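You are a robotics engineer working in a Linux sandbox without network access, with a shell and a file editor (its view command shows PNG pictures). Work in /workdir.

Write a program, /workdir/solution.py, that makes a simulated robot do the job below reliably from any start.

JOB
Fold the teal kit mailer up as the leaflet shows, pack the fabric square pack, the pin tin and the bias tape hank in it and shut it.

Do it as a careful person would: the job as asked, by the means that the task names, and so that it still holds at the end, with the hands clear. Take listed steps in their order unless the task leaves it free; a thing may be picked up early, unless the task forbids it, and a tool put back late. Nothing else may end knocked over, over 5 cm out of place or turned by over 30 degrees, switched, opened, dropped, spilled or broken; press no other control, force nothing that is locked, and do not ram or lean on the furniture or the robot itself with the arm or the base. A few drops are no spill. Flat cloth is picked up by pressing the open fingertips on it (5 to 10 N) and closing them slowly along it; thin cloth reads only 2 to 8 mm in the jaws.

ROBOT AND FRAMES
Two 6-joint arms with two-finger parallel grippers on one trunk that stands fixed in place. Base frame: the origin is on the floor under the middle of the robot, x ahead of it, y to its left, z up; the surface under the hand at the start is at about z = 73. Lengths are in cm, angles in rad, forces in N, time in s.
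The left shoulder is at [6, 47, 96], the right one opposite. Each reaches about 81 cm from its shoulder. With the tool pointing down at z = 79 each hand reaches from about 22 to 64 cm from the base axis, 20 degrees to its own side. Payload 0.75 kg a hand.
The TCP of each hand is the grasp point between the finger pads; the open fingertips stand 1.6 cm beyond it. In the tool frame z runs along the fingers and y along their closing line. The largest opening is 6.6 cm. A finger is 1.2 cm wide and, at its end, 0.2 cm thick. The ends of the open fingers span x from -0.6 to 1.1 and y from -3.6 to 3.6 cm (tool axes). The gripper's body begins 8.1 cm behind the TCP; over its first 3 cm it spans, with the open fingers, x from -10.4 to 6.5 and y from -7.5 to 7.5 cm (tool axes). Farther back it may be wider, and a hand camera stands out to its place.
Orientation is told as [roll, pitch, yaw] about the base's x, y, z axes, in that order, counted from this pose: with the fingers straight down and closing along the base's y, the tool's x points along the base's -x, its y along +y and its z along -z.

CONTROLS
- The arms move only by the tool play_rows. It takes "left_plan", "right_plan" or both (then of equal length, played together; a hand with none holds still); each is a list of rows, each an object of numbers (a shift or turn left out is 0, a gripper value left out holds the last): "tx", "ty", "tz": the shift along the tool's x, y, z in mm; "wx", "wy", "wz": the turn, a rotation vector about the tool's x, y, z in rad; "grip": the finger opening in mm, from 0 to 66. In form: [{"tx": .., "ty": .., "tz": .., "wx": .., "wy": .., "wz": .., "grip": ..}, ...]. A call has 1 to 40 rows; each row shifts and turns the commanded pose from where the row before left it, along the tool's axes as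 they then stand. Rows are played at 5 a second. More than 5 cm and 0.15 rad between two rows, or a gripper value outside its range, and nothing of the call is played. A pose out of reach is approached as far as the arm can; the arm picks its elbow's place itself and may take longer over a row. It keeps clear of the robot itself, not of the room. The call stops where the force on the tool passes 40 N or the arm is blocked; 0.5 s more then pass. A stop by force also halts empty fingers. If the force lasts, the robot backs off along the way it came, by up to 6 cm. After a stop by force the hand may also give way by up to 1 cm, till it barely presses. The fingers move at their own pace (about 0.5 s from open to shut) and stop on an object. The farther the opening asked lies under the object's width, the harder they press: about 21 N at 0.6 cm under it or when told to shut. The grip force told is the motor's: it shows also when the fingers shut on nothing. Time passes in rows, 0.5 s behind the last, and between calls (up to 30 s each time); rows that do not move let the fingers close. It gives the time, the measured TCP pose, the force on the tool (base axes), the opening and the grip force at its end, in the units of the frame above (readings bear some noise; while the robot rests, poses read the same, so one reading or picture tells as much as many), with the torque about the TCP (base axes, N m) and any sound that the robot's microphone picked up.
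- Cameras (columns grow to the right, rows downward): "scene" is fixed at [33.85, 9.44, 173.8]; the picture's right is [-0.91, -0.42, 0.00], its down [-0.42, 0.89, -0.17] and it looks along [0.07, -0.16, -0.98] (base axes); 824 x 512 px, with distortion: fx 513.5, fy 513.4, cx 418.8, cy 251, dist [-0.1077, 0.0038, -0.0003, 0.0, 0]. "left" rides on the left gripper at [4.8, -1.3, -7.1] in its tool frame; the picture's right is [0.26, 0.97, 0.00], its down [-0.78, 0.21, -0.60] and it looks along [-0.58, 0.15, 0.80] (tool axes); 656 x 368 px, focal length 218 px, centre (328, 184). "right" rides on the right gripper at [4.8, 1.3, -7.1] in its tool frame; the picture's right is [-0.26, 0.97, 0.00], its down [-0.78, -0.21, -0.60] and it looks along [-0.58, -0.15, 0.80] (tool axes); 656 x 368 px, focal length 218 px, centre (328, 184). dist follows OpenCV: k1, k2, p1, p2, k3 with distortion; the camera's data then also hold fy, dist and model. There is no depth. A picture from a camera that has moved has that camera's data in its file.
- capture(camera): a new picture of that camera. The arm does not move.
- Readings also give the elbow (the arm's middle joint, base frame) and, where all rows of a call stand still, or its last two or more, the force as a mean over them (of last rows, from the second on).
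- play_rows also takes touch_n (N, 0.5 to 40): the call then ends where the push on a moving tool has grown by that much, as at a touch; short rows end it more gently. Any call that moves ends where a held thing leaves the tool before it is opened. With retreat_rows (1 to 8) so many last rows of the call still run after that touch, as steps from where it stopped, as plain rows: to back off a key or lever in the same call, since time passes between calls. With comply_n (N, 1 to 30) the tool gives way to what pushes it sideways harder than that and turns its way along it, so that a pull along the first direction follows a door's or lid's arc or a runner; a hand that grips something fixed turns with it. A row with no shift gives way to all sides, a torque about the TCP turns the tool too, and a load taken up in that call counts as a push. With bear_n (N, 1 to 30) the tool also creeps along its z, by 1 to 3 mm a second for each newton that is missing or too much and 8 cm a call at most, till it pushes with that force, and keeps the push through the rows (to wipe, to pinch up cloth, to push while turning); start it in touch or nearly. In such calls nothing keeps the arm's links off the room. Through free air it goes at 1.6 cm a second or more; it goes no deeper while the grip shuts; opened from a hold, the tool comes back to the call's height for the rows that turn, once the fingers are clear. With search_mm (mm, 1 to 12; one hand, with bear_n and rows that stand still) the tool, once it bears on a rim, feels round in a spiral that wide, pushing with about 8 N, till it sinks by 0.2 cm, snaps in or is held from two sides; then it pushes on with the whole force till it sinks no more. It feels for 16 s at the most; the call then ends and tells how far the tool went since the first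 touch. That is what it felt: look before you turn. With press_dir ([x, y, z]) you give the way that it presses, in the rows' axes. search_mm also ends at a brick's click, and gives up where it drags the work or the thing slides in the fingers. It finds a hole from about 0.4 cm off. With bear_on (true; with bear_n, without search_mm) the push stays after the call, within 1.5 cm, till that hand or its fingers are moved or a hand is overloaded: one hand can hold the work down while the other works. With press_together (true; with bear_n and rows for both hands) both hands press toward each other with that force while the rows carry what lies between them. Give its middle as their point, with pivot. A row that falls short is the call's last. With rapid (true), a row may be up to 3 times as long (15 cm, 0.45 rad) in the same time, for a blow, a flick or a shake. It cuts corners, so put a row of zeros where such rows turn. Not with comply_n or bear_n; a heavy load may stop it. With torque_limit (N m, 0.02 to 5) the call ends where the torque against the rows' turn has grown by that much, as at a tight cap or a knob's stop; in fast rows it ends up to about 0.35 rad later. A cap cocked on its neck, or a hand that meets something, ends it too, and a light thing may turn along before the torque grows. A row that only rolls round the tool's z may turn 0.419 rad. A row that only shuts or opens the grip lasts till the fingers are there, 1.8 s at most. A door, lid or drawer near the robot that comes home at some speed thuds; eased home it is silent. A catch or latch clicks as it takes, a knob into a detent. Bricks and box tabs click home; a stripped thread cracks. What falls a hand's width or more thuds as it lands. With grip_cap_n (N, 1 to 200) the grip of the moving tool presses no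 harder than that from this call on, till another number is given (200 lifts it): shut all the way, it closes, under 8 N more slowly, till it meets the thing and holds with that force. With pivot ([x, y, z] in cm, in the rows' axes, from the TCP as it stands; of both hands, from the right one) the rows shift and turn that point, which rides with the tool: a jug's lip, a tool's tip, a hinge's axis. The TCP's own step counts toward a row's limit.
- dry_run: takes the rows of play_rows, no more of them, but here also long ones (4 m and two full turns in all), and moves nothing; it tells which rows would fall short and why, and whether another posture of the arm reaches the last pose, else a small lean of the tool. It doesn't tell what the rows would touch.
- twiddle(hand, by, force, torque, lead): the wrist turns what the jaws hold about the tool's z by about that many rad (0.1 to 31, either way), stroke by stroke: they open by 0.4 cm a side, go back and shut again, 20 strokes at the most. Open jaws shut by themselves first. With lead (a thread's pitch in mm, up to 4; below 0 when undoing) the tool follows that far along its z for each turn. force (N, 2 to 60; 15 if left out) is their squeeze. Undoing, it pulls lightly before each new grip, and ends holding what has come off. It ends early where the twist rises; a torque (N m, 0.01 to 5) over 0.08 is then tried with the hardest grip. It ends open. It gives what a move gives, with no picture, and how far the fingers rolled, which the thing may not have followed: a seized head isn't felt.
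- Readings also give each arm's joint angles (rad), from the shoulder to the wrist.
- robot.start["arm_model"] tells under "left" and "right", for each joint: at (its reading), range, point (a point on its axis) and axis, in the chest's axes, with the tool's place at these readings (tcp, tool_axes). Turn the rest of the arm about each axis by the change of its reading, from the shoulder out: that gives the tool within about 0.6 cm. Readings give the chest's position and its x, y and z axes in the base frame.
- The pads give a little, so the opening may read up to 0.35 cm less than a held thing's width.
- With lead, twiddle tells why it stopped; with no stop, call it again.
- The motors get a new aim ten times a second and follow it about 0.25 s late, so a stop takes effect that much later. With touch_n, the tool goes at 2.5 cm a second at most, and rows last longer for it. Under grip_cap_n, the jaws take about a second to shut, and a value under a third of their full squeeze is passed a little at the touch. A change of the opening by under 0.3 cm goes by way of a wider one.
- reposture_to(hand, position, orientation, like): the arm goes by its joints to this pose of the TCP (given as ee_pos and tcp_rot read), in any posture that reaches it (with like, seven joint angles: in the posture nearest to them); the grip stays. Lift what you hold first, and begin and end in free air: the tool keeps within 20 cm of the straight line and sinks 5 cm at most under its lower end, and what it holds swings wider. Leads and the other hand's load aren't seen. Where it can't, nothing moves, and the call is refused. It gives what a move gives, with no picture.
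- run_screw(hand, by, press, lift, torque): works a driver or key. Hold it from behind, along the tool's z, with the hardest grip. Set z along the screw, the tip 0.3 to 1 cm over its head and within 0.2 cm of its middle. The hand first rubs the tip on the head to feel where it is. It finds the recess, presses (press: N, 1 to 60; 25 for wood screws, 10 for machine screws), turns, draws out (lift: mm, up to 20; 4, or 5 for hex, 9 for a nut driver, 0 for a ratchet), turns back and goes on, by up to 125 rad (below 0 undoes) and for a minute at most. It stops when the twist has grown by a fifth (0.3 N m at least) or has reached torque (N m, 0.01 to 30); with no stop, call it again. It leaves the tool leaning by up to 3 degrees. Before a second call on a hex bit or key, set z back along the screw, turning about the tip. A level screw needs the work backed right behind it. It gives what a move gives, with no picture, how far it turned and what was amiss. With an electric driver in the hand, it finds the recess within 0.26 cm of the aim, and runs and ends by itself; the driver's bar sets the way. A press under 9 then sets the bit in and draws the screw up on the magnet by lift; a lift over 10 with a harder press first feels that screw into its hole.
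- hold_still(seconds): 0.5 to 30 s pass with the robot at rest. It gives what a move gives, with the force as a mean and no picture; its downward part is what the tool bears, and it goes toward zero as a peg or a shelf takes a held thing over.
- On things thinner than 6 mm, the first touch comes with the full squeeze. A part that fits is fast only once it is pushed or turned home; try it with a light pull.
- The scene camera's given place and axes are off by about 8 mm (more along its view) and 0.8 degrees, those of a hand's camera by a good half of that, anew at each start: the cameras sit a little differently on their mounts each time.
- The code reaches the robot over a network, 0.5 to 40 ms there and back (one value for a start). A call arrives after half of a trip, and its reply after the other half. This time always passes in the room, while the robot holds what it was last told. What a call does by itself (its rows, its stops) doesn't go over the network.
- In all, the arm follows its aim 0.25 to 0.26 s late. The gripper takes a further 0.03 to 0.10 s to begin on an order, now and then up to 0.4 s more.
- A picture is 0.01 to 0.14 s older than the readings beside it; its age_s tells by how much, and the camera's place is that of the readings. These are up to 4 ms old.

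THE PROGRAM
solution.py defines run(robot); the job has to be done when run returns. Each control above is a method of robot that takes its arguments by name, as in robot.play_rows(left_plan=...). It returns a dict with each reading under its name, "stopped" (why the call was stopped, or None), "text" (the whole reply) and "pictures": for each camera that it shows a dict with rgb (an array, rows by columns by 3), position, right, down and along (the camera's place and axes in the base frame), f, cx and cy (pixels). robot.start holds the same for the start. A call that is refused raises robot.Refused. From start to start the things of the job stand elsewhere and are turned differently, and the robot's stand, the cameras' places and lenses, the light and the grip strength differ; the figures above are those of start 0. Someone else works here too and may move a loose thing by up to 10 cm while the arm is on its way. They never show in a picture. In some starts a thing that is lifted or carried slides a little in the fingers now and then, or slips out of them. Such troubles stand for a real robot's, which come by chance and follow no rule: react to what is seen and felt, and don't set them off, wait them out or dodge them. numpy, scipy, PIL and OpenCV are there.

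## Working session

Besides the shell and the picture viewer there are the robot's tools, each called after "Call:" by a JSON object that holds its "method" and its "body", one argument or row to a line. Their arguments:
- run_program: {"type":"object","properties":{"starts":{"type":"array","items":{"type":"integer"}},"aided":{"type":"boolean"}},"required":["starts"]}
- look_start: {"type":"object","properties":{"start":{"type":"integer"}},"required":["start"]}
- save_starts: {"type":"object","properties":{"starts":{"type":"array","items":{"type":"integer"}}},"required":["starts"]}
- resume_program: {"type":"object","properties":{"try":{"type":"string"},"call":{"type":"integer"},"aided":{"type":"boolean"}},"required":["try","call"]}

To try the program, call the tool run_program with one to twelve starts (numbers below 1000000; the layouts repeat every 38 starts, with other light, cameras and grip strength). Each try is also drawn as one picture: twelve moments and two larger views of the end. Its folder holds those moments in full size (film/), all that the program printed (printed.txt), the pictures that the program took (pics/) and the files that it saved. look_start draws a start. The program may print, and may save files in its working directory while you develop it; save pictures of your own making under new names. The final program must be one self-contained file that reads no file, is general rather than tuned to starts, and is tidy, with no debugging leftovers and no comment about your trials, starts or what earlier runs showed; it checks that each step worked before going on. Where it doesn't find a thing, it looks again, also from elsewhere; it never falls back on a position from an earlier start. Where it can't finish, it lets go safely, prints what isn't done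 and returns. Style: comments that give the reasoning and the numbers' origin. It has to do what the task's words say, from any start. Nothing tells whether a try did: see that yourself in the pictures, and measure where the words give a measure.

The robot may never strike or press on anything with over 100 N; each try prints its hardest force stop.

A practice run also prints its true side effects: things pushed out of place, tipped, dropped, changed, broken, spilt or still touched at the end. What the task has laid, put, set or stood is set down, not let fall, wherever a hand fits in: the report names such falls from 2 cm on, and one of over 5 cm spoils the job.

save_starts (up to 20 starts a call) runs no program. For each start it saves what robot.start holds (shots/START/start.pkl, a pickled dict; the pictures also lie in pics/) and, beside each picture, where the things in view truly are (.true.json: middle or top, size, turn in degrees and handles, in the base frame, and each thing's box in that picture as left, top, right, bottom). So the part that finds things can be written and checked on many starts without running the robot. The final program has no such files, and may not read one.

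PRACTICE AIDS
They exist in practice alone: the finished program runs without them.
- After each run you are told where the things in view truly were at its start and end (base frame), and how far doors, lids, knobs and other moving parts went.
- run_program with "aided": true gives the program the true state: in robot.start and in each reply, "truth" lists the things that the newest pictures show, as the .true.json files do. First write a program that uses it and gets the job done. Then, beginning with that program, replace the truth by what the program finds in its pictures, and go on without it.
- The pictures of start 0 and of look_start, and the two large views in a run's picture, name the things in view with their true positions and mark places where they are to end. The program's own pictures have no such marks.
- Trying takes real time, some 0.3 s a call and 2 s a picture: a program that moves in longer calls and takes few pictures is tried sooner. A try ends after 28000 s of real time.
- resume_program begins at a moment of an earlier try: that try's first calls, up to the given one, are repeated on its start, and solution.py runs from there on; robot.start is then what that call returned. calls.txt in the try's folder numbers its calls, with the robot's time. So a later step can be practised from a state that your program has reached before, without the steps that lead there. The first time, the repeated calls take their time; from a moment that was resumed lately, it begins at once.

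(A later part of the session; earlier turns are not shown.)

Call:
{"method": "run_program", "body": {
  "starts": [16],
  "aided": true
}}

```text
start 16: the program ran to its end; ended at 58 s after 28 calls; force stops 0; side effects: kit box left side is still touched; picture: runs/013_start16/film.png
truly, at the start (base frame, cm): teal kit mailer middle [33.5, -4.7, 73.1], turned -87.0 degrees; fabric square pack middle [61.9, 16.8, 74.2], turned 91.0 degrees; teal kit mailer inside top [33.9, -4.6, 73.3], turned -87.0 degrees; pin tin middle [54.1, 17.6, 74.2], turned 82.0 degrees; bias tape hank middle [46.6, 17.3, 74.2], turned 90.0 degrees; teal kit mailer right outer wall middle [34.2, -17.1, 73.1], turned to -0.0 degrees (shut 90.0, open 0.0); teal kit mailer right wall top middle [34.4, -20.6, 73.1], turned to 0.0 degrees (shut 90.0, open 0.0); teal kit mailer right front ear middle [25.5, -16.6, 73.1], turned to -0.0 degrees (shut 90.0, open 0.0); teal kit mailer right back ear middle [42.8, -15.7, 73.1], turned to 0.0 degrees (shut 90.0, open 0.0); teal kit mailer front wall middle [24.7, -5.1, 73.1], turned to 0.0 degrees (shut 90.0, open 0.0); teal kit mailer back wall middle [42.3, -4.2, 73.1], turned to -0.0 degrees (shut 90.0, open 0.0); teal kit mailer left inner wall middle [32.4, 14.7, 73.1], turned to 0.0 degrees (shut 90.0, open 0.0); teal kit mailer left wall top middle [32.6, 11.3, 73.1], turned to 0.0 degrees (shut 90.0, open 0.0); teal kit mailer right inner wall middle [34.6, -24.1, 73.1], turned to 0.0 degrees (shut 90.0, open 0.0); teal kit mailer left outer wall middle [32.8, 7.8, 73.1], turned to -0.0 degrees (shut 90.0, open 0.0); teal kit mailer left front ear middle [24.2, 6.3, 73.1], turned to -0.0 degrees (shut 90.0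, open 0.0)
truly, at the end (base frame, cm): teal kit mailer middle [33.8, -6.5, 73.1], turned -89.0 degrees; fabric square pack middle [61.9, 16.8, 74.2], turned 91.0 degrees; teal kit mailer inside top [34.2, -6.5, 73.3], turned -89.0 degrees; pin tin middle [54.1, 17.6, 74.2], turned 82.0 degrees; bias tape hank middle [46.6, 17.3, 74.2], turned 90.0 degrees; teal kit mailer left outer wall middle [33.6, 6.0, 73.1], turned to 0.0 degrees (shut 90.0, open 0.0); teal kit mailer right front ear middle [25.3, -18.1, 73.2], turned to 1.2 degrees (shut 90.0, open 0.0); teal kit mailer left front ear middle [24.9, 4.9, 73.2], turned to 0.1 degrees (shut 90.0, open 0.0); teal kit mailer left wall top middle [33.5, 9.5, 73.2], turned to 0.0 degrees (shut 90.0, open 0.0); teal kit mailer right outer wall middle [33.9, -19.0, 73.2], turned to -0.0 degrees (shut 90.0, open 0.0); teal kit mailer left inner wall middle [33.5, 12.9, 73.2], turned to 0.0 degrees (shut 90.0, open 0.0); teal kit mailer right wall top middle [34.0, -22.5, 73.2], turned to 0.0 degrees (shut 90.0, open 0.0); teal kit mailer left back ear middle [42.3, 5.1, 73.2], turned to 0.1 degrees (shut 90.0, open 0.0); teal kit mailer front wall middle [25.0, -6.6, 73.2], turned to 0.0 degrees (shut 90.0, open 0.0); teal kit mailer right inner wall middle [34.0, -25.9, 73.2], turned to 0.0 degrees (shut 90.0, open 0.0); teal kit mailer back wall middle [42.6, -6.4, 73.2], turned to 0.0 degrees (shut 90.0, open 0.0)
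truly, parts that move: teal kit mailer right outer wall turns from 90 (shut) to 0 (open) degrees: -0 at the start, -0 to -0 on the way, -0 at the end; teal kit mailer right wall top turns from 90 (shut) to 0 (open) degrees: 0 at the start, 0 to 0 on the way, 0 at the end; teal kit mailer right front ear turns from 90 (shut) to 0 (open) degrees: -0 at the start, -0 to 1.3 on the way, 1.2 at the end; teal kit mailer right back ear turns from 90 (shut) to 0 (open) degrees: 0 at the start, 0 to 0 on the way, 0 at the end; teal kit mailer front wall turns from 90 (shut) to 0 (open) degrees: 0 at the start, 0 to 0 on the way, 0 at the end; teal kit mailer back wall turns from 90 (shut) to 0 (open) degrees: -0 at the start, -0 to -0 on the way, 0 at the end; teal kit mailer left inner wall turns from 90 (shut) to 0 (open) degrees: 0 at the start, 0 to 0 on the way, 0 at the end; teal kit mailer left wall top turns from 90 (shut) to 0 (open) degrees: 0 at the start, 0 to 0 on the way, 0 at the end
3.0 l [-3.  8. 12.] err [0.25 0.58 0.09] rot [1. 0. 1.] F [-3.83  9.11  2.1 ] g 0.01
3.0 r [ -8.  -15.6  10. ] err [-0.    0.51  0.47] rot [ 1. -1.  0.] F [0.65 0.87 5.7 ] g 6.62
4.3 l [-3.  8.  2.] err [ 0.53 -0.2   0.41] rot [-0. -0.  0.] F [ 0.73 -1.34  3.3 ] g 0.01
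4.3 r [ -8.  -15.6   2. ] err [0.37 0.54 0.49] rot [ 1. -1.  0.] F [0.58 1.47 4.6 ] g 6.62
5.7 l [-3.   8.  -0.5] err [ 0.57 -0.39  1.27] rot [-1. -1.  0.] F [-0.77  2.44 13.3 ] g 0.01
6.8 r [ -8.  -15.6  -0.1] err [0.11 0.32 0.37] rot [ 0. -0. -0.] F [-2.49 -3.57  8.7 ] g 6.61
   TRUTH box [ 0.09 -0.2   0.1 ] yaw 3.0 tilt 0 | 
8.4 l [-3.   6.3 -0.5] err [1.03 0.03 1.29] rot [-1. -1.  0.] F [-4.42 13.15 14.7 ] g 0.01
   TRUTH box [ 0.22 -1.51  0.1 ] yaw 1.0 tilt 0 | 
10.3 r [ -8.  -14.    2.4] err [-0.04 -0.21 -0.33] rot [-0.  0. -0.] F [-1.15 -2.74 -6.9 ] g 6.62
   TRUTH box [ 0.12 -1.51  0.2 ] yaw 0.0 tilt 0 | right front ear=1 
12.1 r [ -8.   -12.35   4.05] err [-0.23 -0.34 -0.39] rot [-0.  0. -0.] F [-0.62 -2.27 -5.5 ] g 6.62
   TRUTH box [ 0.12 -1.61  0.2 ] yaw 0.0 tilt 0 | right front ear=1 
13.7 r [ -8. -16.   6.] err [ 0.22  0.37 -0.03] rot [ 0. -0.  0.] F [ 4.72  4.16 -7.3 ] g 6.62
   TRUTH box [ 0.12 -1.61  0.2 ] yaw 0.0 tilt 0 | right front ear=1 
   TRUTH box [ 0.12 -1.61  0.2 ] yaw 0.0 tilt 0 | right front ear=1 
21.0 r [ -8.  -16.5   0.6] err [0.16 0.47 0.31] rot [ 0. -0.  0.] F [-0.52  1.53  5.4 ] g 6.62
22.8 r [ -8.  -13.6   0.6] err [0.18 0.09 0.26] rot [ 0. -0. -0.] F [-4.55 -4.57  4.  ] g 6.62
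   TRUTH box [ 0.11 -1.71  0.1 ] yaw 1.0 tilt 0 | right front ear=1 
25.1 r [ -8.   -10.1    3.65] err [-0.08 -0.17 -0.23] rot [-0.  0. -0.] F [-2.36 -3.08 -3.8 ] g 6.62
   TRUTH box [ 0.11 -1.71  0.1 ] yaw 1.0 tilt 0 | right front ear=1 
26.9 r [ -8. -16.   4.] err [ 0.21  0.43 -0.09] rot [ 0. -0. -0.] F [ 4.03  4.2  -5.4 ] g 6.62
   TRUTH box [ 0.11 -1.71  0.1 ] yaw 1.0 tilt 0 | right front ear=1 
29.9 r [-8.   -7.85  2.83] err [ 0.15 -0.23  0.21] rot [ 0. -0. -0.] F [-4.39 -5.48  4.  ] g 6.62
   TRUTH box [ 0.11 -1.71  0.1 ] yaw 1.0 tilt 0 | right front ear=1 
32.2 r [ -8. -16.   4.] err [ 0.24  0.44 -0.05] rot [ 0. -0. -0.] F [ 4.84  4.45 -6.3 ] g 6.62
   TRUTH box [ 0.11 -1.71  0.1 ] yaw 1.0 tilt 0 | right front ear=1 
   TRUTH box [ 0.21 -1.81  0.1 ] yaw 1.0 tilt 0 | right front ear=1
```

```bash
cd /workdir; CTR=[33,-15,75] Z=130 python3 tmp/mont.py - - 4 .6
```

```text
/workdir/runs/013_start16 12
```

View /workdir/tmp/a.png

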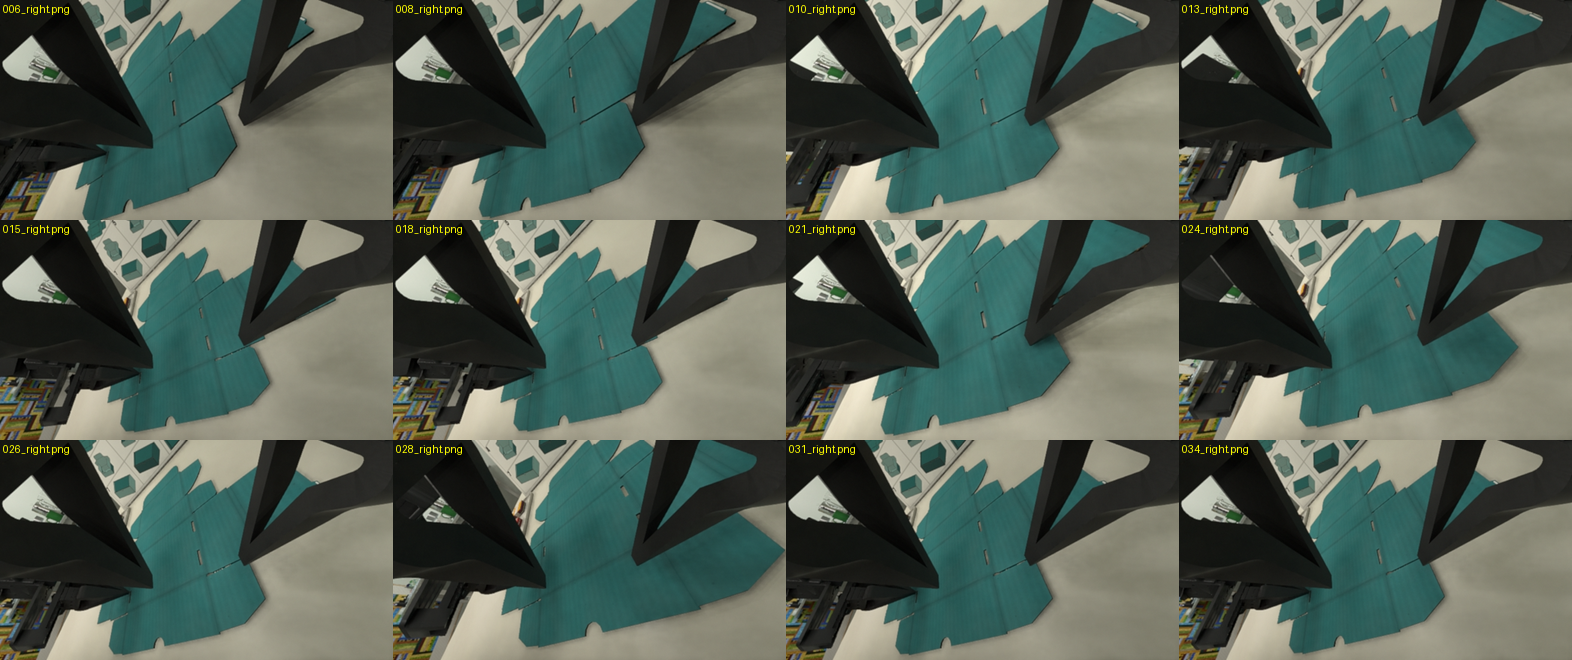

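```bash
cd /workdir; ls; cat dev/lib0.py; cat dev/e1.py; ls runs
```

```text
dev
pics
runs
shots
solution.py
start0
tmp
import numpy as np, cv2, json, pickle, time
from scipy.spatial.transform import Rotation as Rot
np.set_printoptions(precision=2, suppress=True, linewidth=160)
R0 = np.diag([-1., 1., -1.])
A = lambda *a: np.array(a if len(a) > 1 else a[0], float)
def unit(v): return A(v) / np.linalg.norm(v)
def rpy2R(r): return Rot.from_euler('xyz', r).as_matrix() @ R0
def R2rpy(R): return Rot.from_matrix(R @ R0.T).as_euler('xyz')
def rotv(v): return Rot.from_rotvec(v).as_matrix()
def Rx(d): return rotv([np.radians(d), 0, 0])
def Ry(d): return rotv([0, np.radians(d), 0])
def Rz(d): return rotv([0, 0, np.radians(d)])
def ori(yaw=0, du=0, dv=0):
    """tool turned by yaw about the vertical, then leaned so that its body moves toward +u by du deg, +v by dv deg"""
    return rotv(np.radians([-dv, du, 0])) @ Rz(yaw) @ R0
TIP = A(0, 0, 1.6)
class Bot:
    def __init__(s, robot):
        s.r = robot; s.last = robot.start
        s.cmd = {h: s.pose(h) for h in ('left', 'right')}
        s.O = np.zeros(3); s.B = np.eye(3); s.verbose = True; s.pt = {'left': TIP, 'right': TIP}
    def frame(s, o, deg): s.O = A(o); s.B = Rz(deg)
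    def pose(s, h): return np.array(s.last[h + '_ee_pos']), rpy2R(s.last[h + '_tcp_rot'])
    def tip(s, h, cmd=False):
        p, R = s.cmd[h] if cmd else s.pose(h); return s.B.T @ (p + R @ s.pt[h] - s.O), s.B.T @ R
    def expand(s, h, pts, step):
        p0, Ra = s.tip(h, True); out = []
        for w in pts:
            p = A(w[0]); R = Ra if len(w) < 2 or w[1] is None else w[1]; g = w[2] if len(w) > 2 else None
            rv = Rot.from_matrix(Ra.T @ R).as_rotvec()
            n = int(max(1, np.ceil(np.linalg.norm(p - p0) / step - 1e-6), np.ceil(np.linalg.norm(rv) / .13)))
            for i in range(1, n + 1): out.append((p0 + (p - p0) * i / n, Ra @ rotv(rv * i / n), g))
            p0, Ra = p, R
        return out
    def play(s, paths, step=3., **kw):
        ex = {h: s.expand(h, p, step) for h, p in paths.items()}
        n = max(len(e) for e in ex.values())
        for e in ex.values(): e += [e[-1]] * (n - len(e))
        for k in range(0, n, 40):
            plans = {}
            for h, e in ex.items():
                pc, Rc = s.cmd[h]; rows = []
                for p, R, g in e[k:k + 40]:
                    R = s.B @ R; p = s.O + s.B @ p - R @ s.pt[h]
                    d = Rc.T @ (p - pc) * 10; w = Rot.from_matrix(Rc.T @ R).as_rotvec()
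                    row = dict(zip(('tx', 'ty', 'tz', 'wx', 'wy', 'wz'), map(float, [*d, *w])))
                    if g is not None: row['grip'] = float(g)
                    rows.append(row); pc, Rc = p, R
                plans[h + '_plan'] = rows; s.cmd[h] = (pc, Rc)
            s.last = s.r.play_rows(**plans, **kw)
            notes = [l for l in s.last['text'].split('\n') if not any(k in l for k in ('ee_pos','tcp_rot','ft_force','moment','grip_w','finger_f','joint angles','joints allow','elbow:','chest','mean force','stops so far')) and not l.startswith('t: ')]
            for h in ex:
                if s.verbose:
                    q, Q = s.tip(h); p, R = s.tip(h, True)
                    print(f"{s.last['t']:.1f}", h[0], p, 'err', q - p, 'rot', np.degrees(Rot.from_matrix(Q @ R.T).as_rotvec()).round(0), 'F', s.B.T @ A(s.last[h + '_ft_force']), 'g', s.last[h + '_grip_width'], *notes)
                if s.last['stopped'] or any(h in l and ('reach' in l or 'clear' in l) for l in notes): s.cmd[h] = s.pose(h)
            if s.last['stopped']: break
        return s.last
    def go(s, h, *pts, **kw): return s.play({h: pts}, **kw)
    def look(s, cam='scene'):
        r = s.r.capture(camera=cam); s.show(r); return r
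    def show(s, r):
        o = ''
        for t in r.get('truth') or []:
            n = t['name'].replace('teal kit mailer', '').strip()
            if 'now' in t:
                if abs(t['now']) > .5: o += f"{n}={t['now']:.0f} "
            elif n == '': o += f"box {s.B.T @ (A(t['centre']) - s.O)} yaw {t['yaw'] + 90} tilt {t['tilt']} | "
        print('   TRUTH', o)
L1, L2, L3 = 30.58, 30.0, 20.0
def ik(h, p, R):
    """joint angles (yaw, shoulder, elbow, forearm roll, wrist pitch, tool roll) for a TCP pose, and reach margin"""
    S = A(6, 47 if h == 'left' else -47, 96); w = p - R[:, 2] * L3 - S
    r, z = np.hypot(w[0], w[1]), w[2]; az = np.arctan2(w[1], w[0]); d = np.hypot(r, z)
    rmax = 30.2 + np.sqrt(max(0, 30 ** 2 - (z - 4.6) ** 2)) if z < 9 else np.sqrt(max(0, 60.4 ** 2 - z * z))
    d = min(d, L1 + L2 - .01)
    up = np.arctan2(z, r) + np.arccos((L1 ** 2 + d * d - L2 ** 2) / (2 * L1 * d))
    fo = np.arctan2(z, r) - np.arccos((L2 ** 2 + d * d - L1 ** 2) / (2 * L2 * d))
    F = rotv([0, 0, az]) @ rotv([0, -fo, 0])
    t = F.T @ R[:, 2]
    pitch = np.arccos(np.clip(t[0], -1, 1)); roll = np.arctan2(t[1], -t[2])
    G = F @ rotv([roll, 0, 0]) @ rotv([0, pitch, 0])
    y = G.T @ R[:, 1]
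    return np.degrees([az, np.pi / 2 - up, fo, roll, pitch, np.arctan2(y[2], y[1])]), rmax - r
def arcv(r, a0, a1, n, u, R, h=-9.3, s=-1):
    return [([u, h + s * r * np.cos(np.radians(a)), .15 + r * np.sin(np.radians(a))], R(a) if callable(R) else R) for a in np.linspace(a0, a1, n)]
def run(robot):
    b = Bot(robot); b.frame([33.5, -4.7, 73], 3)
    b.pt['right'] = A(0, -3.4, 1.6)
    RL = ori(-90, 0, 15); RR = ori(0, 0, -40)
    b.play({'left': [([-3, 8, 12], RL, 0)], 'right': [([-8, -15.6, 10], RR, 66)]})
    b.play({'left': [([-3, 8, 2], RL, 0)], 'right': [([-8, -15.6, 2], RR, 66)]})
    b.go('left', ([-3, 8, -.5],), step=.7)
    b.go('right', ([-8, -15.6, -.1],), step=.7); b.look('right')
    b.go('left', ([-3, 6.3, -.5],), step=.4); b.look('right')
    H = -10.1
    b.go('right', *arcv(4.5, 3, 30, 6, -8, RR, H), step=1); b.look('right')
    b.go('right', *arcv(4.5, 35, 60, 6, -8, RR, H), step=1); b.look('right')
    b.go('right', ([-8, -16, 6],), step=1); b.look('right')
    robot.hold_still(seconds=5); b.look('right')
    b.go('right', ([-8, -16.5, .6],), step=1); b.go('right', ([-8, H - 3.5, .6],), step=.5); b.look('right')
    b.go('right', *arcv(3.5, 10, 90, 9, -8, RR, H), step=1); b.look('right')
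    b.go('right', ([-8, -16, 4],), step=1); b.look('right')
    b.go('right', *arcv(3.5, 30, 130, 9, -8, RR, H), step=1); b.look('right')
    b.go('right', ([-8, -16, 4],), step=1); b.look('right')
    robot.hold_still(seconds=25); b.look('right')
003_start0
004_start0
005_start0
006_start0
007_start16
008_start16
009_start16
010_start16
011_start16
012_start16
013_start16
```

View /workdir/start0/pics/000_scene.png

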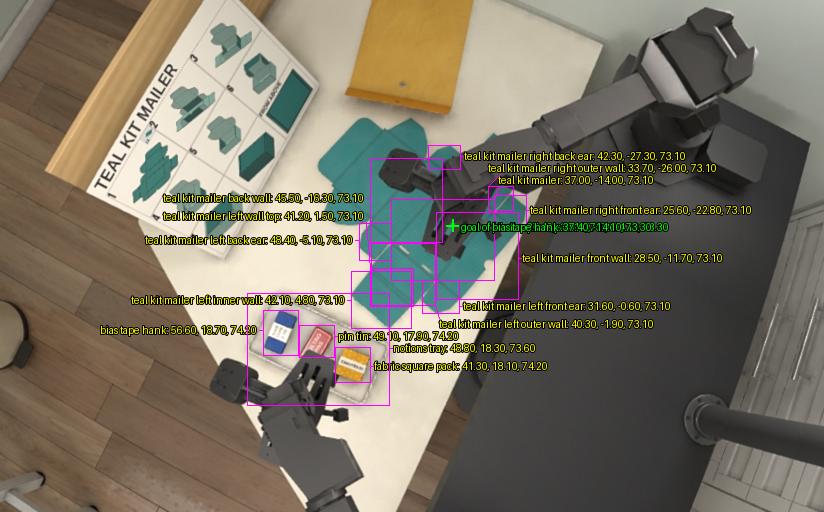

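```bash
cd /workdir; cat shots/16/pics/000_scene.true.json | head -c 6000; echo; cat tmp/last.sh; cat tmp/mont.py; cat tmp/ls.py; python3 tmp/ls.py | head -45
```

```text
{"time_s": 0.0, "things": [{"name": "teal kit mailer", "centre": [33.5, -4.7, 73.1], "size": [18.6, 11.3, 0.3], "yaw": -87.0, "tilt": 0, "foot_top_z": [73.0, 73.3], "box": [410, 227, 511, 307]}, {"name": "fabric square pack", "centre": [61.9, 16.8, 74.2], "size": [5.1, 5.1, 1.7], "yaw": 91.0, "tilt": 0, "foot_top_z": [73.4, 75.1], "box": [311, 156, 341, 187]}, {"name": "teal kit mailer inside", "top": [33.9, -4.6, 73.3], "size": [14.2, 8.6], "yaw": -87.0}, {"name": "pin tin", "centre": [54.1, 17.6, 74.2], "size": [6.6, 4.0, 1.6], "yaw": 82.0, "tilt": 0, "foot_top_z": [73.4, 75.0], "box": [316, 195, 349, 218]}, {"name": "bias tape hank", "centre": [46.6, 17.3, 74.2], "size": [7.8, 3.8, 1.6], "yaw": 90.0, "tilt": 0, "foot_top_z": [73.4, 75.0], "box": [324, 225, 363, 252]}, {"name": "teal kit mailer right outer wall", "centre": [34.2, -17.1, 73.1], "moves": "turns", "axis": [-1.0, -0.05, 0.0], "pivot": [34.0, -14.0, 73.1], "now": -0.0, "shut_open": [90.0, 0.0], "box": [494, 222, 536, 276]}, {"name": "teal kit mailer right wall top", "centre": [34.4, -20.6, 73.1], "moves": "turns", "axis": [-1.0, -0.05, 0.0], "pivot": [34.4, -20.3, 73.1], "now": 0.0, "shut_open": [90.0, 0.0], "box": [533, 249, 541, 265]}, {"name": "teal kit mailer right front ear", "centre": [25.5, -16.6, 73.1], "handles": [[26.0, -18.5, 73.1]], "moves": "turns", "axis": [-1.0, -0.05, 0.0], "pivot": [25.1, -14.1, 73.1], "now": -0.0, "shut_open": [90.0, 0.0], "box": [510, 272, 540, 303]}, {"name": "teal kit mailer right back ear", "centre": [42.8, -15.7, 73.1], "handles": [[42.5, -17.6, 73.1]], "moves": "turns", "axis": [-1.0, -0.05, 0.0],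 "pivot": [42.9, -13.2, 73.1], "now": 0.0, "shut_open": [90.0, 0.0], "box": [480, 198, 507, 219]}, {"name": "teal kit mailer front wall", "centre": [24.7, -5.1, 73.1], "moves": "turns", "axis": [-0.05, 1.0, 0.0], "pivot": [27.9, -5.0, 73.1], "now": 0.0, "shut_open": [90.0, 0.0], "box": [430, 277, 521, 336]}, {"name": "teal kit mailer back wall", "centre": [42.3, -4.2, 73.1], "moves": "turns", "axis": [0.05, -1.0, 0.0], "pivot": [39.1, -4.4, 73.1], "now": -0.0, "shut_open": [90.0, 0.0], "box": [401, 200, 486, 257]}, {"name": "teal kit mailer left inner wall", "centre": [32.4, 14.7, 73.1], "handles": [[32.3, 17.0, 73.1]], "moves": "turns", "axis": [1.0, 0.05, 0.0], "pivot": [32.6, 11.6, 73.1], "now": 0.0, "shut_open": [90.0, 0.0], "box": [355, 270, 397, 327]}, {"name": "teal kit mailer left wall top", "centre": [32.6, 11.3, 73.1], "moves": "turns", "axis": [1.0, 0.05, 0.0], "pivot": [32.6, 10.9, 73.1], "now": 0.0, "shut_open": [90.0, 0.0], "box": [380, 270, 400, 318]}, {"name": "teal kit mailer right inner wall", "centre": [34.6, -24.1, 73.1], "handles": [[34.7, -26.4, 73.1]], "moves": "turns", "axis": [-1.0, -0.05, 0.0], "pivot": [34.4, -21.0, 73.1], "now": 0.0, "shut_open": [90.0, 0.0], "box": [535, 238, 567, 264]}, {"name": "teal kit mailer left outer wall", "centre": [32.8, 7.8, 73.1], "moves": "turns", "axis": [1.0, 0.05, 0.0], "pivot": [33.0, 4.6, 73.1], "now": -0.0, "shut_open": [90.0, 0.0], "box": [382, 258, 429, 319]}, {"name": "teal kit mailer left front ear", "centre": [24.2, 6.3, 73.1], "handles": [[24.5, 8.3, 73.1]], "moves": "turns", "axis": [1.0, 0.05, 0.0], "pivot": [24.1, 3.8, 73.1], "now": -0.0, "shut_open": [90.0, 0.0], "box": [408, 308, 440, 338]}]}
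#!/bin/bash
cut -c1-${1:-260} $(ls -d /workdir/runs/* | tail -1)/printed.txt
import sys,glob,os
from PIL import Image, ImageDraw
# mont.py [run] [filter] [cols] [scale] [from] [to]
a=sys.argv[1:]+[None]*6
d=sorted(glob.glob('/workdir/runs/*'))[-1] if a[0] in (None,'-') else sorted(glob.glob(f'/workdir/runs/{a[0]}*'))[0]
fl=sorted(f for f in glob.glob(d+'/pics/*.png') if (a[1] in (None,'-') or a[1] in os.path.basename(f)) and not os.path.basename(f).startswith('000'))
fl=fl[int(a[4] or 0):int(a[5] or 999)]
c=int(a[2] or 3); s=float(a[3] or 1); w,h=int(656*s),int(368*s)
W=Image.new('RGB',(w*c,h*((len(fl)+c-1)//c)))
for j,f in enumerate(fl):
    im=Image.open(f).convert('RGB')
    if 'scene' in f:
        import json,numpy as np
        cam=json.load(open(f[:-3]+'json')); ctr=np.array(eval(os.environ.get('CTR','[38,-14,78]')))
        q=ctr-cam['position']; z=q@cam['along']; x=cam['cx']+cam['f']*(q@cam['right'])/z; y=cam['cy']+cam['f']*(q@cam['down'])/z
        ang=np.degrees(np.arctan2(cam['right'][0],-cam['down'][0])); k=float(os.environ.get('Z',200))
        im=im.rotate(ang,Image.BICUBIC,center=(x,y)).crop((x-k,y-k*368/656,x+k,y+k*368/656))
    else: im=im.rotate(180)
    im=im.resize((w,h),Image.LANCZOS); ImageDraw.Draw(im).text((3,3),os.path.basename(f),fill=(255,255,0)); W.paste(im,(w*(j%c),h*(j//c)))
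W.save('/workdir/tmp/a.png'); print(d,len(fl))
import json,pickle,numpy as np
for i in range(38):
    T={}
    for c in ('scene','left','right'):
        for t in json.load(open(f'shots/{i}/pics/000_{c}.true.json'))['things']: T.setdefault(t['name'],t)
    s=pickle.load(open(f'shots/{i}/start.pkl','rb'))
    o=f'{i}: '
    for n,t in T.items():
        if 'size' in t and 'inside' not in n: o+=f"{n[:10]} {t['centre']} {t['size']} {t['yaw']}| "
    print(o)
    print('    L',s['left_ee_pos'],'R',s['right_ee_pos'],'chest',s['chest position'],'cam',s['pictures']['scene']['position'])
0: teal kit m [37.0, -14.0, 73.1] [18.6, 11.3, 0.3] -105.0| fabric squ [41.3, 18.1, 74.2] [5.1, 5.1, 1.7] -85.0| pin tin [49.1, 17.9, 74.2] [6.6, 4.0, 1.6] -94.0| bias tape  [56.6, 18.7, 74.2] [7.8, 3.8, 1.6] -86.0| notions tr [48.8, 18.3, 73.6] [12.5, 25.0, 1.2] -89.0| 
    L [42.59, 24.65, 96.19] R [34.07, -9.03, 99.33] chest [0.02, -0.0, 96.01] cam [ 33.85   9.44 173.8 ]
1: teal kit m [29.2, -19.2, 73.1] [18.6, 11.3, 0.3] -95.0| fabric squ [42.5, 1.3, 74.2] [5.1, 5.1, 1.7] 5.0| pin tin [42.8, 9.1, 74.2] [6.6, 4.0, 1.6] -4.0| bias tape  [41.9, 16.6, 74.2] [7.8, 3.8, 1.6] 4.0| notions tr [42.4, 8.8, 73.6] [12.5, 25.0, 1.2] 1.0| 
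    L [34.27, 8.35, 98.52] R [36.7, -19.79, 97.1] chest [0.02, -0.0, 95.99] cam [ 22.03 -19.41 175.25]
2: teal kit m [31.8, -23.8, 73.1] [18.6, 11.3, 0.3] -106.0| fabric squ [40.5, 5.2, 74.2] [5.1, 5.1, 1.7] 0.0| pin tin [41.4, 13.0, 74.2] [6.6, 4.0, 1.6] -9.0| bias tape  [41.2, 20.5, 74.2] [7.8, 3.8, 1.6] -1.0| notions tr [41.0, 12.7, 73.6] [12.5, 25.0, 1.2] -4.0| 
    L [28.41, 5.53, 104.98] R [34.47, -23.55, 104.78] chest [-0.0, -0.02, 96.01] cam [ 24.86   1.   176.07]
3: teal kit m [29.4, -20.9, 73.1] [18.6, 11.3, 0.3] -75.0| fabric squ [46.1, 19.0, 74.2] [5.1, 5.1, 1.7] 107.0| pin tin [38.4, 17.6, 74.2] [6.6, 4.0, 1.6] 98.0| bias tape  [31.2, 15.2, 74.2] [7.8, 3.8, 1.6] 106.0| notions tr [38.8, 17.3, 73.6] [12.5, 25.0, 1.2] 103.0| 
    L [38.0, 17.31, 98.0] R [35.85, -21.32, 99.4] chest [0.01, -0.01, 95.99] cam [  9.29  -1.03 171.64]
4: teal kit m [29.0, -16.6, 73.1] [18.6, 11.3, 0.3] -106.0| fabric squ [53.5, 3.8, 74.2] [5.1, 5.1, 1.7] 62.0| pin tin [47.1, 8.3, 74.2] [6.6, 4.0, 1.6] 53.0| bias tape  [40.4, 11.7, 74.2] [7.8, 3.8, 1.6] 61.0| notions tr [47.1, 7.8, 73.6] [12.5, 25.0, 1.2] 58.0| 
    L [34.11, 9.07, 96.52] R [35.17, -22.6, 106.27] chest [0.01, -0.02, 96.0] cam [  9.44 -26.88 207.25]
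5: teal kit m [31.8, -16.3, 73.1] [18.6, 11.3, 0.3] -103.0| fabric squ [44.8, 13.3, 74.2] [5.1, 5.1, 1.7] -105.0| pin tin [52.0, 10.4, 74.2] [6.6, 4.0, 1.6] -114.0| bias tape  [59.3, 8.5, 74.2] [7.8, 3.8, 1.6] -106.0| 
    L [32.31, 14.36, 101.16] R [35.41, -22.06, 102.21] chest [-0.01, 0.02, 96.0] cam [ 16.78  -3.07 174.23]
6: teal kit m [26.8, -5.5, 73.1] [18.6, 11.3, 0.3] -94.0| fabric squ [43.9, 31.4, 74.2] [5.1, 5.1, 1.7] 176.0| pin tin [42.3, 23.7, 74.2] [6.6, 4.0, 1.6] 167.0| bias tape  [41.9, 16.2, 74.2] [7.8, 3.8, 1.6] 175.0| notions tr [42.7, 24.0, 73.6] [12.5, 25.0, 1.2] 172.0| 
    L [41.8, 29.67, 95.74] R [34.14, -8.67, 100.48] chest [-0.01, 0.0, 96.0] cam [ 21.89   9.95 177.12]
7: teal kit m [38.2, -17.0, 73.1] [18.6, 11.3, 0.3] -105.0| fabric squ [51.6, 20.8, 74.2] [5.1, 5.1, 1.7] -160.0| pin tin [53.3, 13.2, 74.2] [6.6, 4.0, 1.6] -169.0| bias tape  [56.0, 6.2, 74.2] [7.8, 3.8, 1.6] -161.0| notions tr [53.6, 13.6, 73.6] [12.5, 25.0, 1.2] -164.0| 
    L [37.62, 18.22, 99.9] R [37.25, -18.68, 99.86] chest [-0.0, 0.0, 96.0] cam [2.4640e+01 1.1000e-01 1.7454e+02]
8: teal kit m [32.2, -17.1, 73.1] [18.6, 11.3, 0.3] -80.0| fabric squ [42.0, 12.2, 74.2] [5.1, 5.1, 1.7] -92.0| pin tin [49.7, 11.0, 74.2] [6.6, 4.0, 1.6] -101.0| bias tape  [57.3, 10.8, 74.2] [7.8, 3.8, 1.6] -93.0| notions tr [49.5, 11.4, 73.6] [12.5, 25.0, 1.2] -96.0| 
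    L [40.32, 10.55, 95.37] R [45.2, -27.68, 97.59] chest [0.01, 0.01, 96.0] cam [ 11.82 -45.51 200.65]
9: teal kit m [26.6, -24.0, 73.1] [18.6, 11.3, 0.3] -73.0| fabric squ [41.9, 13.4, 74.2] [5.1, 5.1, 1.7] -139.0| pin tin [46.3, 7.0, 74.2] [6.6, 4.0, 1.6] -148.0| bias tape  [51.4, 1.4, 74.2] [7.8, 3.8, 1.6] -140.0| notions tr [46.4, 7.4, 73.6] [12.5, 25.0, 1.2] -143.0| 
    L [34.72, 6.43, 101.65] R [34.31, -23.84, 105.9] chest [-0.0, -0.01, 96.01] cam [ 18.42  21.45 169.39]
10: teal kit m [26.9, -12.0, 73.1] [18.6, 11.3, 0.3] -95.0| fabric squ [32.0, 16.8, 74.2] [5.1, 5.1, 1.7] -27.0| pin tin [36.3, 23.4, 74.2] [6.6, 4.0, 1.6] -36.0| bias tape  [39.5, 30.2, 74.2] [7.8, 3.8, 1.6] -28.0| notions tr [35.8, 23.3, 73.6] [12.5, 25.0, 1.2] -31.0| 
    L [34.31, 23.95, 103.49] R [28.36, -5.14, 104.57] chest [0.01, 0.01, 96.01] cam [  4.55  20.68 173.06]
11: teal kit m [28.8, -15.6, 73.1] [18.6, 11.3, 0.3] -77.0| fabric squ [41.0, 11.6, 74.2] [5.1, 5.1, 1.7] -82.0| pin tin [48.8, 11.7, 74.2] [6.6, 4.0, 1.6] -91.0| bias tape  [56.3, 12.9, 74.2] [7.8, 3.8, 1.6] -83.0| notions tr [48.5, 12.1, 73.6] [12.5, 25.0, 1.2] -86.0| 
    L [39.22, 14.28, 95.74] R [32.91, -12.76, 102.24] chest [-0.0, 0.0, 96.01] cam [ 17.85  -5.   171.19]
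12: teal kit m [38.2, -12.3, 73.1] [18.6, 11.3, 0.3] -102.0| fabric squ [55.6, 26.0, 74.2] [5.1, 5.1, 1.7] 121.0| pin tin [48.5, 22.8, 74.2] [6.6, 4.0, 1.6] 112.0| bias tape  [42.2, 18.7, 74.2] [7.8, 3.8, 1.6] 120.0| notions tr [49.0, 22.6, 73.6] [12.5, 25.0, 1.2] 117.0| 
    L [39.07, 21.0, 98.59] R [33.64, -10.41, 99.13] chest [0.01, -0.02, 96.01] cam [ 21.97  25.2  171.04]
13: teal kit m [31.9, -18.2, 73.1] [18.6, 11.3, 0.3] -96.0| fabric squ [44.3, 22.0, 74.2] [5.1, 5.1, 1.7] -148.0| pin tin [47.7, 14.9, 74.2] [6.6, 4.0, 1.6] -157.0| bias tape  [51.8, 8.7, 74.2] [7.8, 3.8, 1.6] -149.0| notions tr [47.9, 15.4, 73.6] [12.5, 25.0, 1.2] -152.0| 
    L [40.15, 11.4, 95.39] R [38.91, -14.91, 97.83] chest [-0.01, 0.01, 96.0] cam [ 23.21  14.51 175.37]
14: teal kit m [38.6, -18.4, 73.1] [18.6, 11.3, 0.3] -89.0| fabric squ [64.0, 12.5, 74.2] [5.1, 5.1, 1.7] 110.0| pin tin [56.4, 10.7, 74.2] [6.6, 4.0, 1.6] 101.0| bias tape  [49.4, 7.9, 74.2] [7.8, 3.8, 1.6] 109.0| notions tr [56.8, 10.4, 73.6] [12.5, 25.0, 1.2] 106.0| 
    L [39.37, 13.86, 97.02] R [32.51, -13.78, 105.15] chest [-0.0, 0.01, 96.0] cam [ 31.66   8.07 172.41]
15: teal kit m [39.4, -20.1, 73.1] [18.6, 11.3, 0.3] -85.0| fabric squ [52.7, 18.8, 74.2] [5.1, 5.1, 1.7] -165.0| pin tin [53.8, 11.0, 74.2] [6.6, 4.0, 1.6] -174.0| bias tape  [55.9, 3.8, 74.2] [7.8, 3.8, 1.6] -166.0| 
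    L [27.69, 8.64, 105.98] R [32.24, -14.43, 102.39] chest [0.01, -0.0, 96.0] cam [  0.43  12.67 201.69]
16: teal kit m [33.5, -4.7, 73.1] [18.6, 11.3, 0.3] -87.0| fabric squ [61.9, 16.8, 74.2] [5.1, 5.1, 1.7] 91.0| pin tin [54.1, 17.6, 74.2] [6.6, 4.0, 1.6] 82.0| bias tape  [46.6, 17.3, 74.2] [7.8, 3.8, 1.6] 90.0| 
    L [31.07, 16.98, 105.17] R [33.4, -11.14, 103.28] chest [0.0, -0.01, 96.01] cam [ 27.74   5.77 172.58]
17: teal kit m [33.5, -10.6, 73.1] [18.6, 11.3, 0.3] -106.0| fabric squ [56.4, 19.6, 74.2] [5.1, 5.1, 1.7] 42.0| pin tin [51.9, 26.0, 74.2] [6.6, 4.0, 1.6] 33.0| bias tape  [46.7, 31.5, 74.2] [7.8, 3.8, 1.6] 41.0| 
    L [36.05, 21.19, 101.91] R [28.42, -4.31, 93.42] chest [-0.01, 0.03, 96.01] cam [ 26.22   1.03 174.71]
18: teal kit m [32.2, -9.1, 73.1] [18.6, 11.3, 0.3] -92.0| fabric squ [44.3, 24.9, 74.2] [5.1, 5.1, 1.7] -99.0| pin tin [51.8, 22.8, 74.2] [6.6, 4.0, 1.6] -108.0| bias tape  [59.3, 21.8, 74.2] [7.8, 3.8, 1.6] -100.0| 
    L [36.72, 19.93, 102.19] R [40.16, -10.72, 95.71] chest [-0.02, 0.03, 96.0] cam [ 20.79  29.2  170.15]
19: teal kit m [28.0, -14.3, 73.1] [18.6, 11.3, 0.3] -96.0| fabric squ [41.0, 12.9, 74.2] [5.1, 5.1, 1.7] -112.0| pin tin [47.9, 9.1, 74.2] [6.6, 4.0, 1.6] -121.0| bias tape  [54.9, 6.5, 74.2] [7.8, 3.8, 1.6] -113.0| notions tr [47.8, 9.6, 73.6] [12.5, 25.0, 1.2] -116.0| 
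    L [32.22, 14.5, 100.99] R [32.66, -13.5, 105.82] chest [-0.0, -0.02, 96.0] cam [  6.28   9.61 168.86]
20: teal kit m [27.7, -15.2, 73.1] [18.6, 11.3, 0.3] -100.0| fabric squ [33.8, 21.1, 74.2] [5.1, 5.1, 1.7] -92.0| pin tin [41.6, 20.0, 74.2] [6.6, 4.0, 1.6] -101.0| bias tape  [49.1, 19.9, 74.2] [7.8, 3.8, 1.6] -93.0| notions tr [41.3, 20.4, 73.6] [12.5, 25.0, 1.2] -96.0| 
    L [36.26, 20.75, 98.28] R [27.17, -9.72, 105.86] chest [-0.01, -0.0, 96.0] cam [ 10.45   9.5  171.1 ]
21: teal kit m [26.5, -5.3, 73.1] [18.6, 11.3, 0.3] -78.0| fabric squ [52.1, 17.3, 74.2] [5.1, 5.1, 1.7] 47.0| pin tin [47.1, 23.2, 74.2] [6.6, 4.0, 1.6] 38.0| bias tape  [41.4, 28.2, 74.2] [7.8, 3.8, 1.6] 46.0| notions tr [47.0, 22.7, 73.6] [12.5, 25.0, 1.2] 43.0| 
    L [40.28, 35.49, 95.9] R [34.45, -7.21, 100.82] chest [-0.01, -0.01, 96.0] cam [ 15.87 -10.91 174.65]
22: teal kit m [31.7, -7.5, 73.1] [18.6, 11.3, 0.3] -110.0| fabric squ [59.8, 18.3, 74.2] [5.1, 5.1, 1.7] 80.0| pin tin [52.3, 20.6, 74.2] [6.6, 4.0, 1.6] 71.0| bias tape  [44.9, 21.7, 74.2] [7.8, 3.8, 1.6] 79.0| notions tr [52.5, 20.1, 73.6] [12.5, 25.0, 1.2] 76.0| 
```

```bash
cd /workdir; cat runs/013_start16/printed.txt | cut -c1-220; ls tmp pics | head -80
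```

```text
3.0 l [-3.  8. 12.] err [0.25 0.58 0.09] rot [1. 0. 1.] F [-3.83  9.11  2.1 ] g 0.01
3.0 r [ -8.  -15.6  10. ] err [-0.    0.51  0.47] rot [ 1. -1.  0.] F [0.65 0.87 5.7 ] g 6.62
4.3 l [-3.  8.  2.] err [ 0.53 -0.2   0.41] rot [-0. -0.  0.] F [ 0.73 -1.34  3.3 ] g 0.01
4.3 r [ -8.  -15.6   2. ] err [0.37 0.54 0.49] rot [ 1. -1.  0.] F [0.58 1.47 4.6 ] g 6.62
5.7 l [-3.   8.  -0.5] err [ 0.57 -0.39  1.27] rot [-1. -1.  0.] F [-0.77  2.44 13.3 ] g 0.01
6.8 r [ -8.  -15.6  -0.1] err [0.11 0.32 0.37] rot [ 0. -0. -0.] F [-2.49 -3.57  8.7 ] g 6.61
   TRUTH box [ 0.09 -0.2   0.1 ] yaw 3.0 tilt 0 | 
8.4 l [-3.   6.3 -0.5] err [1.03 0.03 1.29] rot [-1. -1.  0.] F [-4.42 13.15 14.7 ] g 0.01
   TRUTH box [ 0.22 -1.51  0.1 ] yaw 1.0 tilt 0 | 
10.3 r [ -8.  -14.    2.4] err [-0.04 -0.21 -0.33] rot [-0.  0. -0.] F [-1.15 -2.74 -6.9 ] g 6.62
   TRUTH box [ 0.12 -1.51  0.2 ] yaw 0.0 tilt 0 | right front ear=1 
12.1 r [ -8.   -12.35   4.05] err [-0.23 -0.34 -0.39] rot [-0.  0. -0.] F [-0.62 -2.27 -5.5 ] g 6.62
   TRUTH box [ 0.12 -1.61  0.2 ] yaw 0.0 tilt 0 | right front ear=1 
13.7 r [ -8. -16.   6.] err [ 0.22  0.37 -0.03] rot [ 0. -0.  0.] F [ 4.72  4.16 -7.3 ] g 6.62
   TRUTH box [ 0.12 -1.61  0.2 ] yaw 0.0 tilt 0 | right front ear=1 
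   TRUTH box [ 0.12 -1.61  0.2 ] yaw 0.0 tilt 0 | right front ear=1 
21.0 r [ -8.  -16.5   0.6] err [0.16 0.47 0.31] rot [ 0. -0.  0.] F [-0.52  1.53  5.4 ] g 6.62
22.8 r [ -8.  -13.6   0.6] err [0.18 0.09 0.26] rot [ 0. -0. -0.] F [-4.55 -4.57  4.  ] g 6.62
   TRUTH box [ 0.11 -1.71  0.1 ] yaw 1.0 tilt 0 | right front ear=1 
25.1 r [ -8.   -10.1    3.65] err [-0.08 -0.17 -0.23] rot [-0.  0. -0.] F [-2.36 -3.08 -3.8 ] g 6.62
   TRUTH box [ 0.11 -1.71  0.1 ] yaw 1.0 tilt 0 | right front ear=1 
26.9 r [ -8. -16.   4.] err [ 0.21  0.43 -0.09] rot [ 0. -0. -0.] F [ 4.03  4.2  -5.4 ] g 6.62
   TRUTH box [ 0.11 -1.71  0.1 ] yaw 1.0 tilt 0 | right front ear=1 
29.9 r [-8.   -7.85  2.83] err [ 0.15 -0.23  0.21] rot [ 0. -0. -0.] F [-4.39 -5.48  4.  ] g 6.62
   TRUTH box [ 0.11 -1.71  0.1 ] yaw 1.0 tilt 0 | right front ear=1 
32.2 r [ -8. -16.   4.] err [ 0.24  0.44 -0.05] rot [ 0. -0. -0.] F [ 4.84  4.45 -6.3 ] g 6.62
   TRUTH box [ 0.11 -1.71  0.1 ] yaw 1.0 tilt 0 | right front ear=1 
   TRUTH box [ 0.21 -1.81  0.1 ] yaw 1.0 tilt 0 | right front ear=1 
pics:

tmp:
a.png
b.png
last.sh
ls.py
m0.png
m18.png
m27.png
m36.png
m9.png
mont.py
rect.py
top.py
top0.png
top1.png
```

```bash
cd /workdir; python3 tmp/mont.py 013 - 3 0.8; python3 - <<'E'
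import pickle
s=pickle.load(open('/workdir/shots/16/start.pkl','rb'))
print(s['text'])
print(s.keys())
E
```

```text
/workdir/runs/013_start16 12
t: 0.0
left_ee_pos: [31.07, 16.98, 105.17]
left_tcp_rot: [0.014, 0.014, -0.002]
left_ft_force: [0.8, -0.2, -0.3]
left_moment: [0.03, -0.01, 0.01]
left_grip_width: 6.61
left_finger_force: 0.0
left_joint angles: [0.874, 0.12, 0.0, 1.449, 0.002, 1.593, 0.871]
left_elbow: [11.94, 39.88, 125.17]
right_ee_pos: [33.4, -11.14, 103.28]
right_tcp_rot: [-0.018, 0.014, 0.005]
right_ft_force: [-0.7, -0.3, 0.7]
right_moment: [0.01, -0.06, 0.0]
right_grip_width: 6.62
right_finger_force: 0.0
right_joint angles: [0.918, 0.34, 0.0, 1.199, 0.0, 1.625, 0.911]
right_elbow: [15.6, -34.52, 122.07]
chest position: [0.0, -0.01, 96.01]
chest axes: [[1.0, 0.0, 0.0], [0.0, 1.0, 0.0], [0.0, 0.0, 1.0]]
dict_keys(['stopped', 'text', 't', 'left_ee_pos', 'left_tcp_rot', 'left_ft_force', 'left_moment', 'left_grip_width', 'left_finger_force', 'left_joint angles', 'left_elbow', 'right_ee_pos', 'right_tcp_rot', 'right_ft_force', 'right_moment', 'right_grip_width', 'right_finger_force', 'right_joint angles', 'right_elbow', 'chest position', 'chest axes', 'pictures', 'arm_model'])
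```

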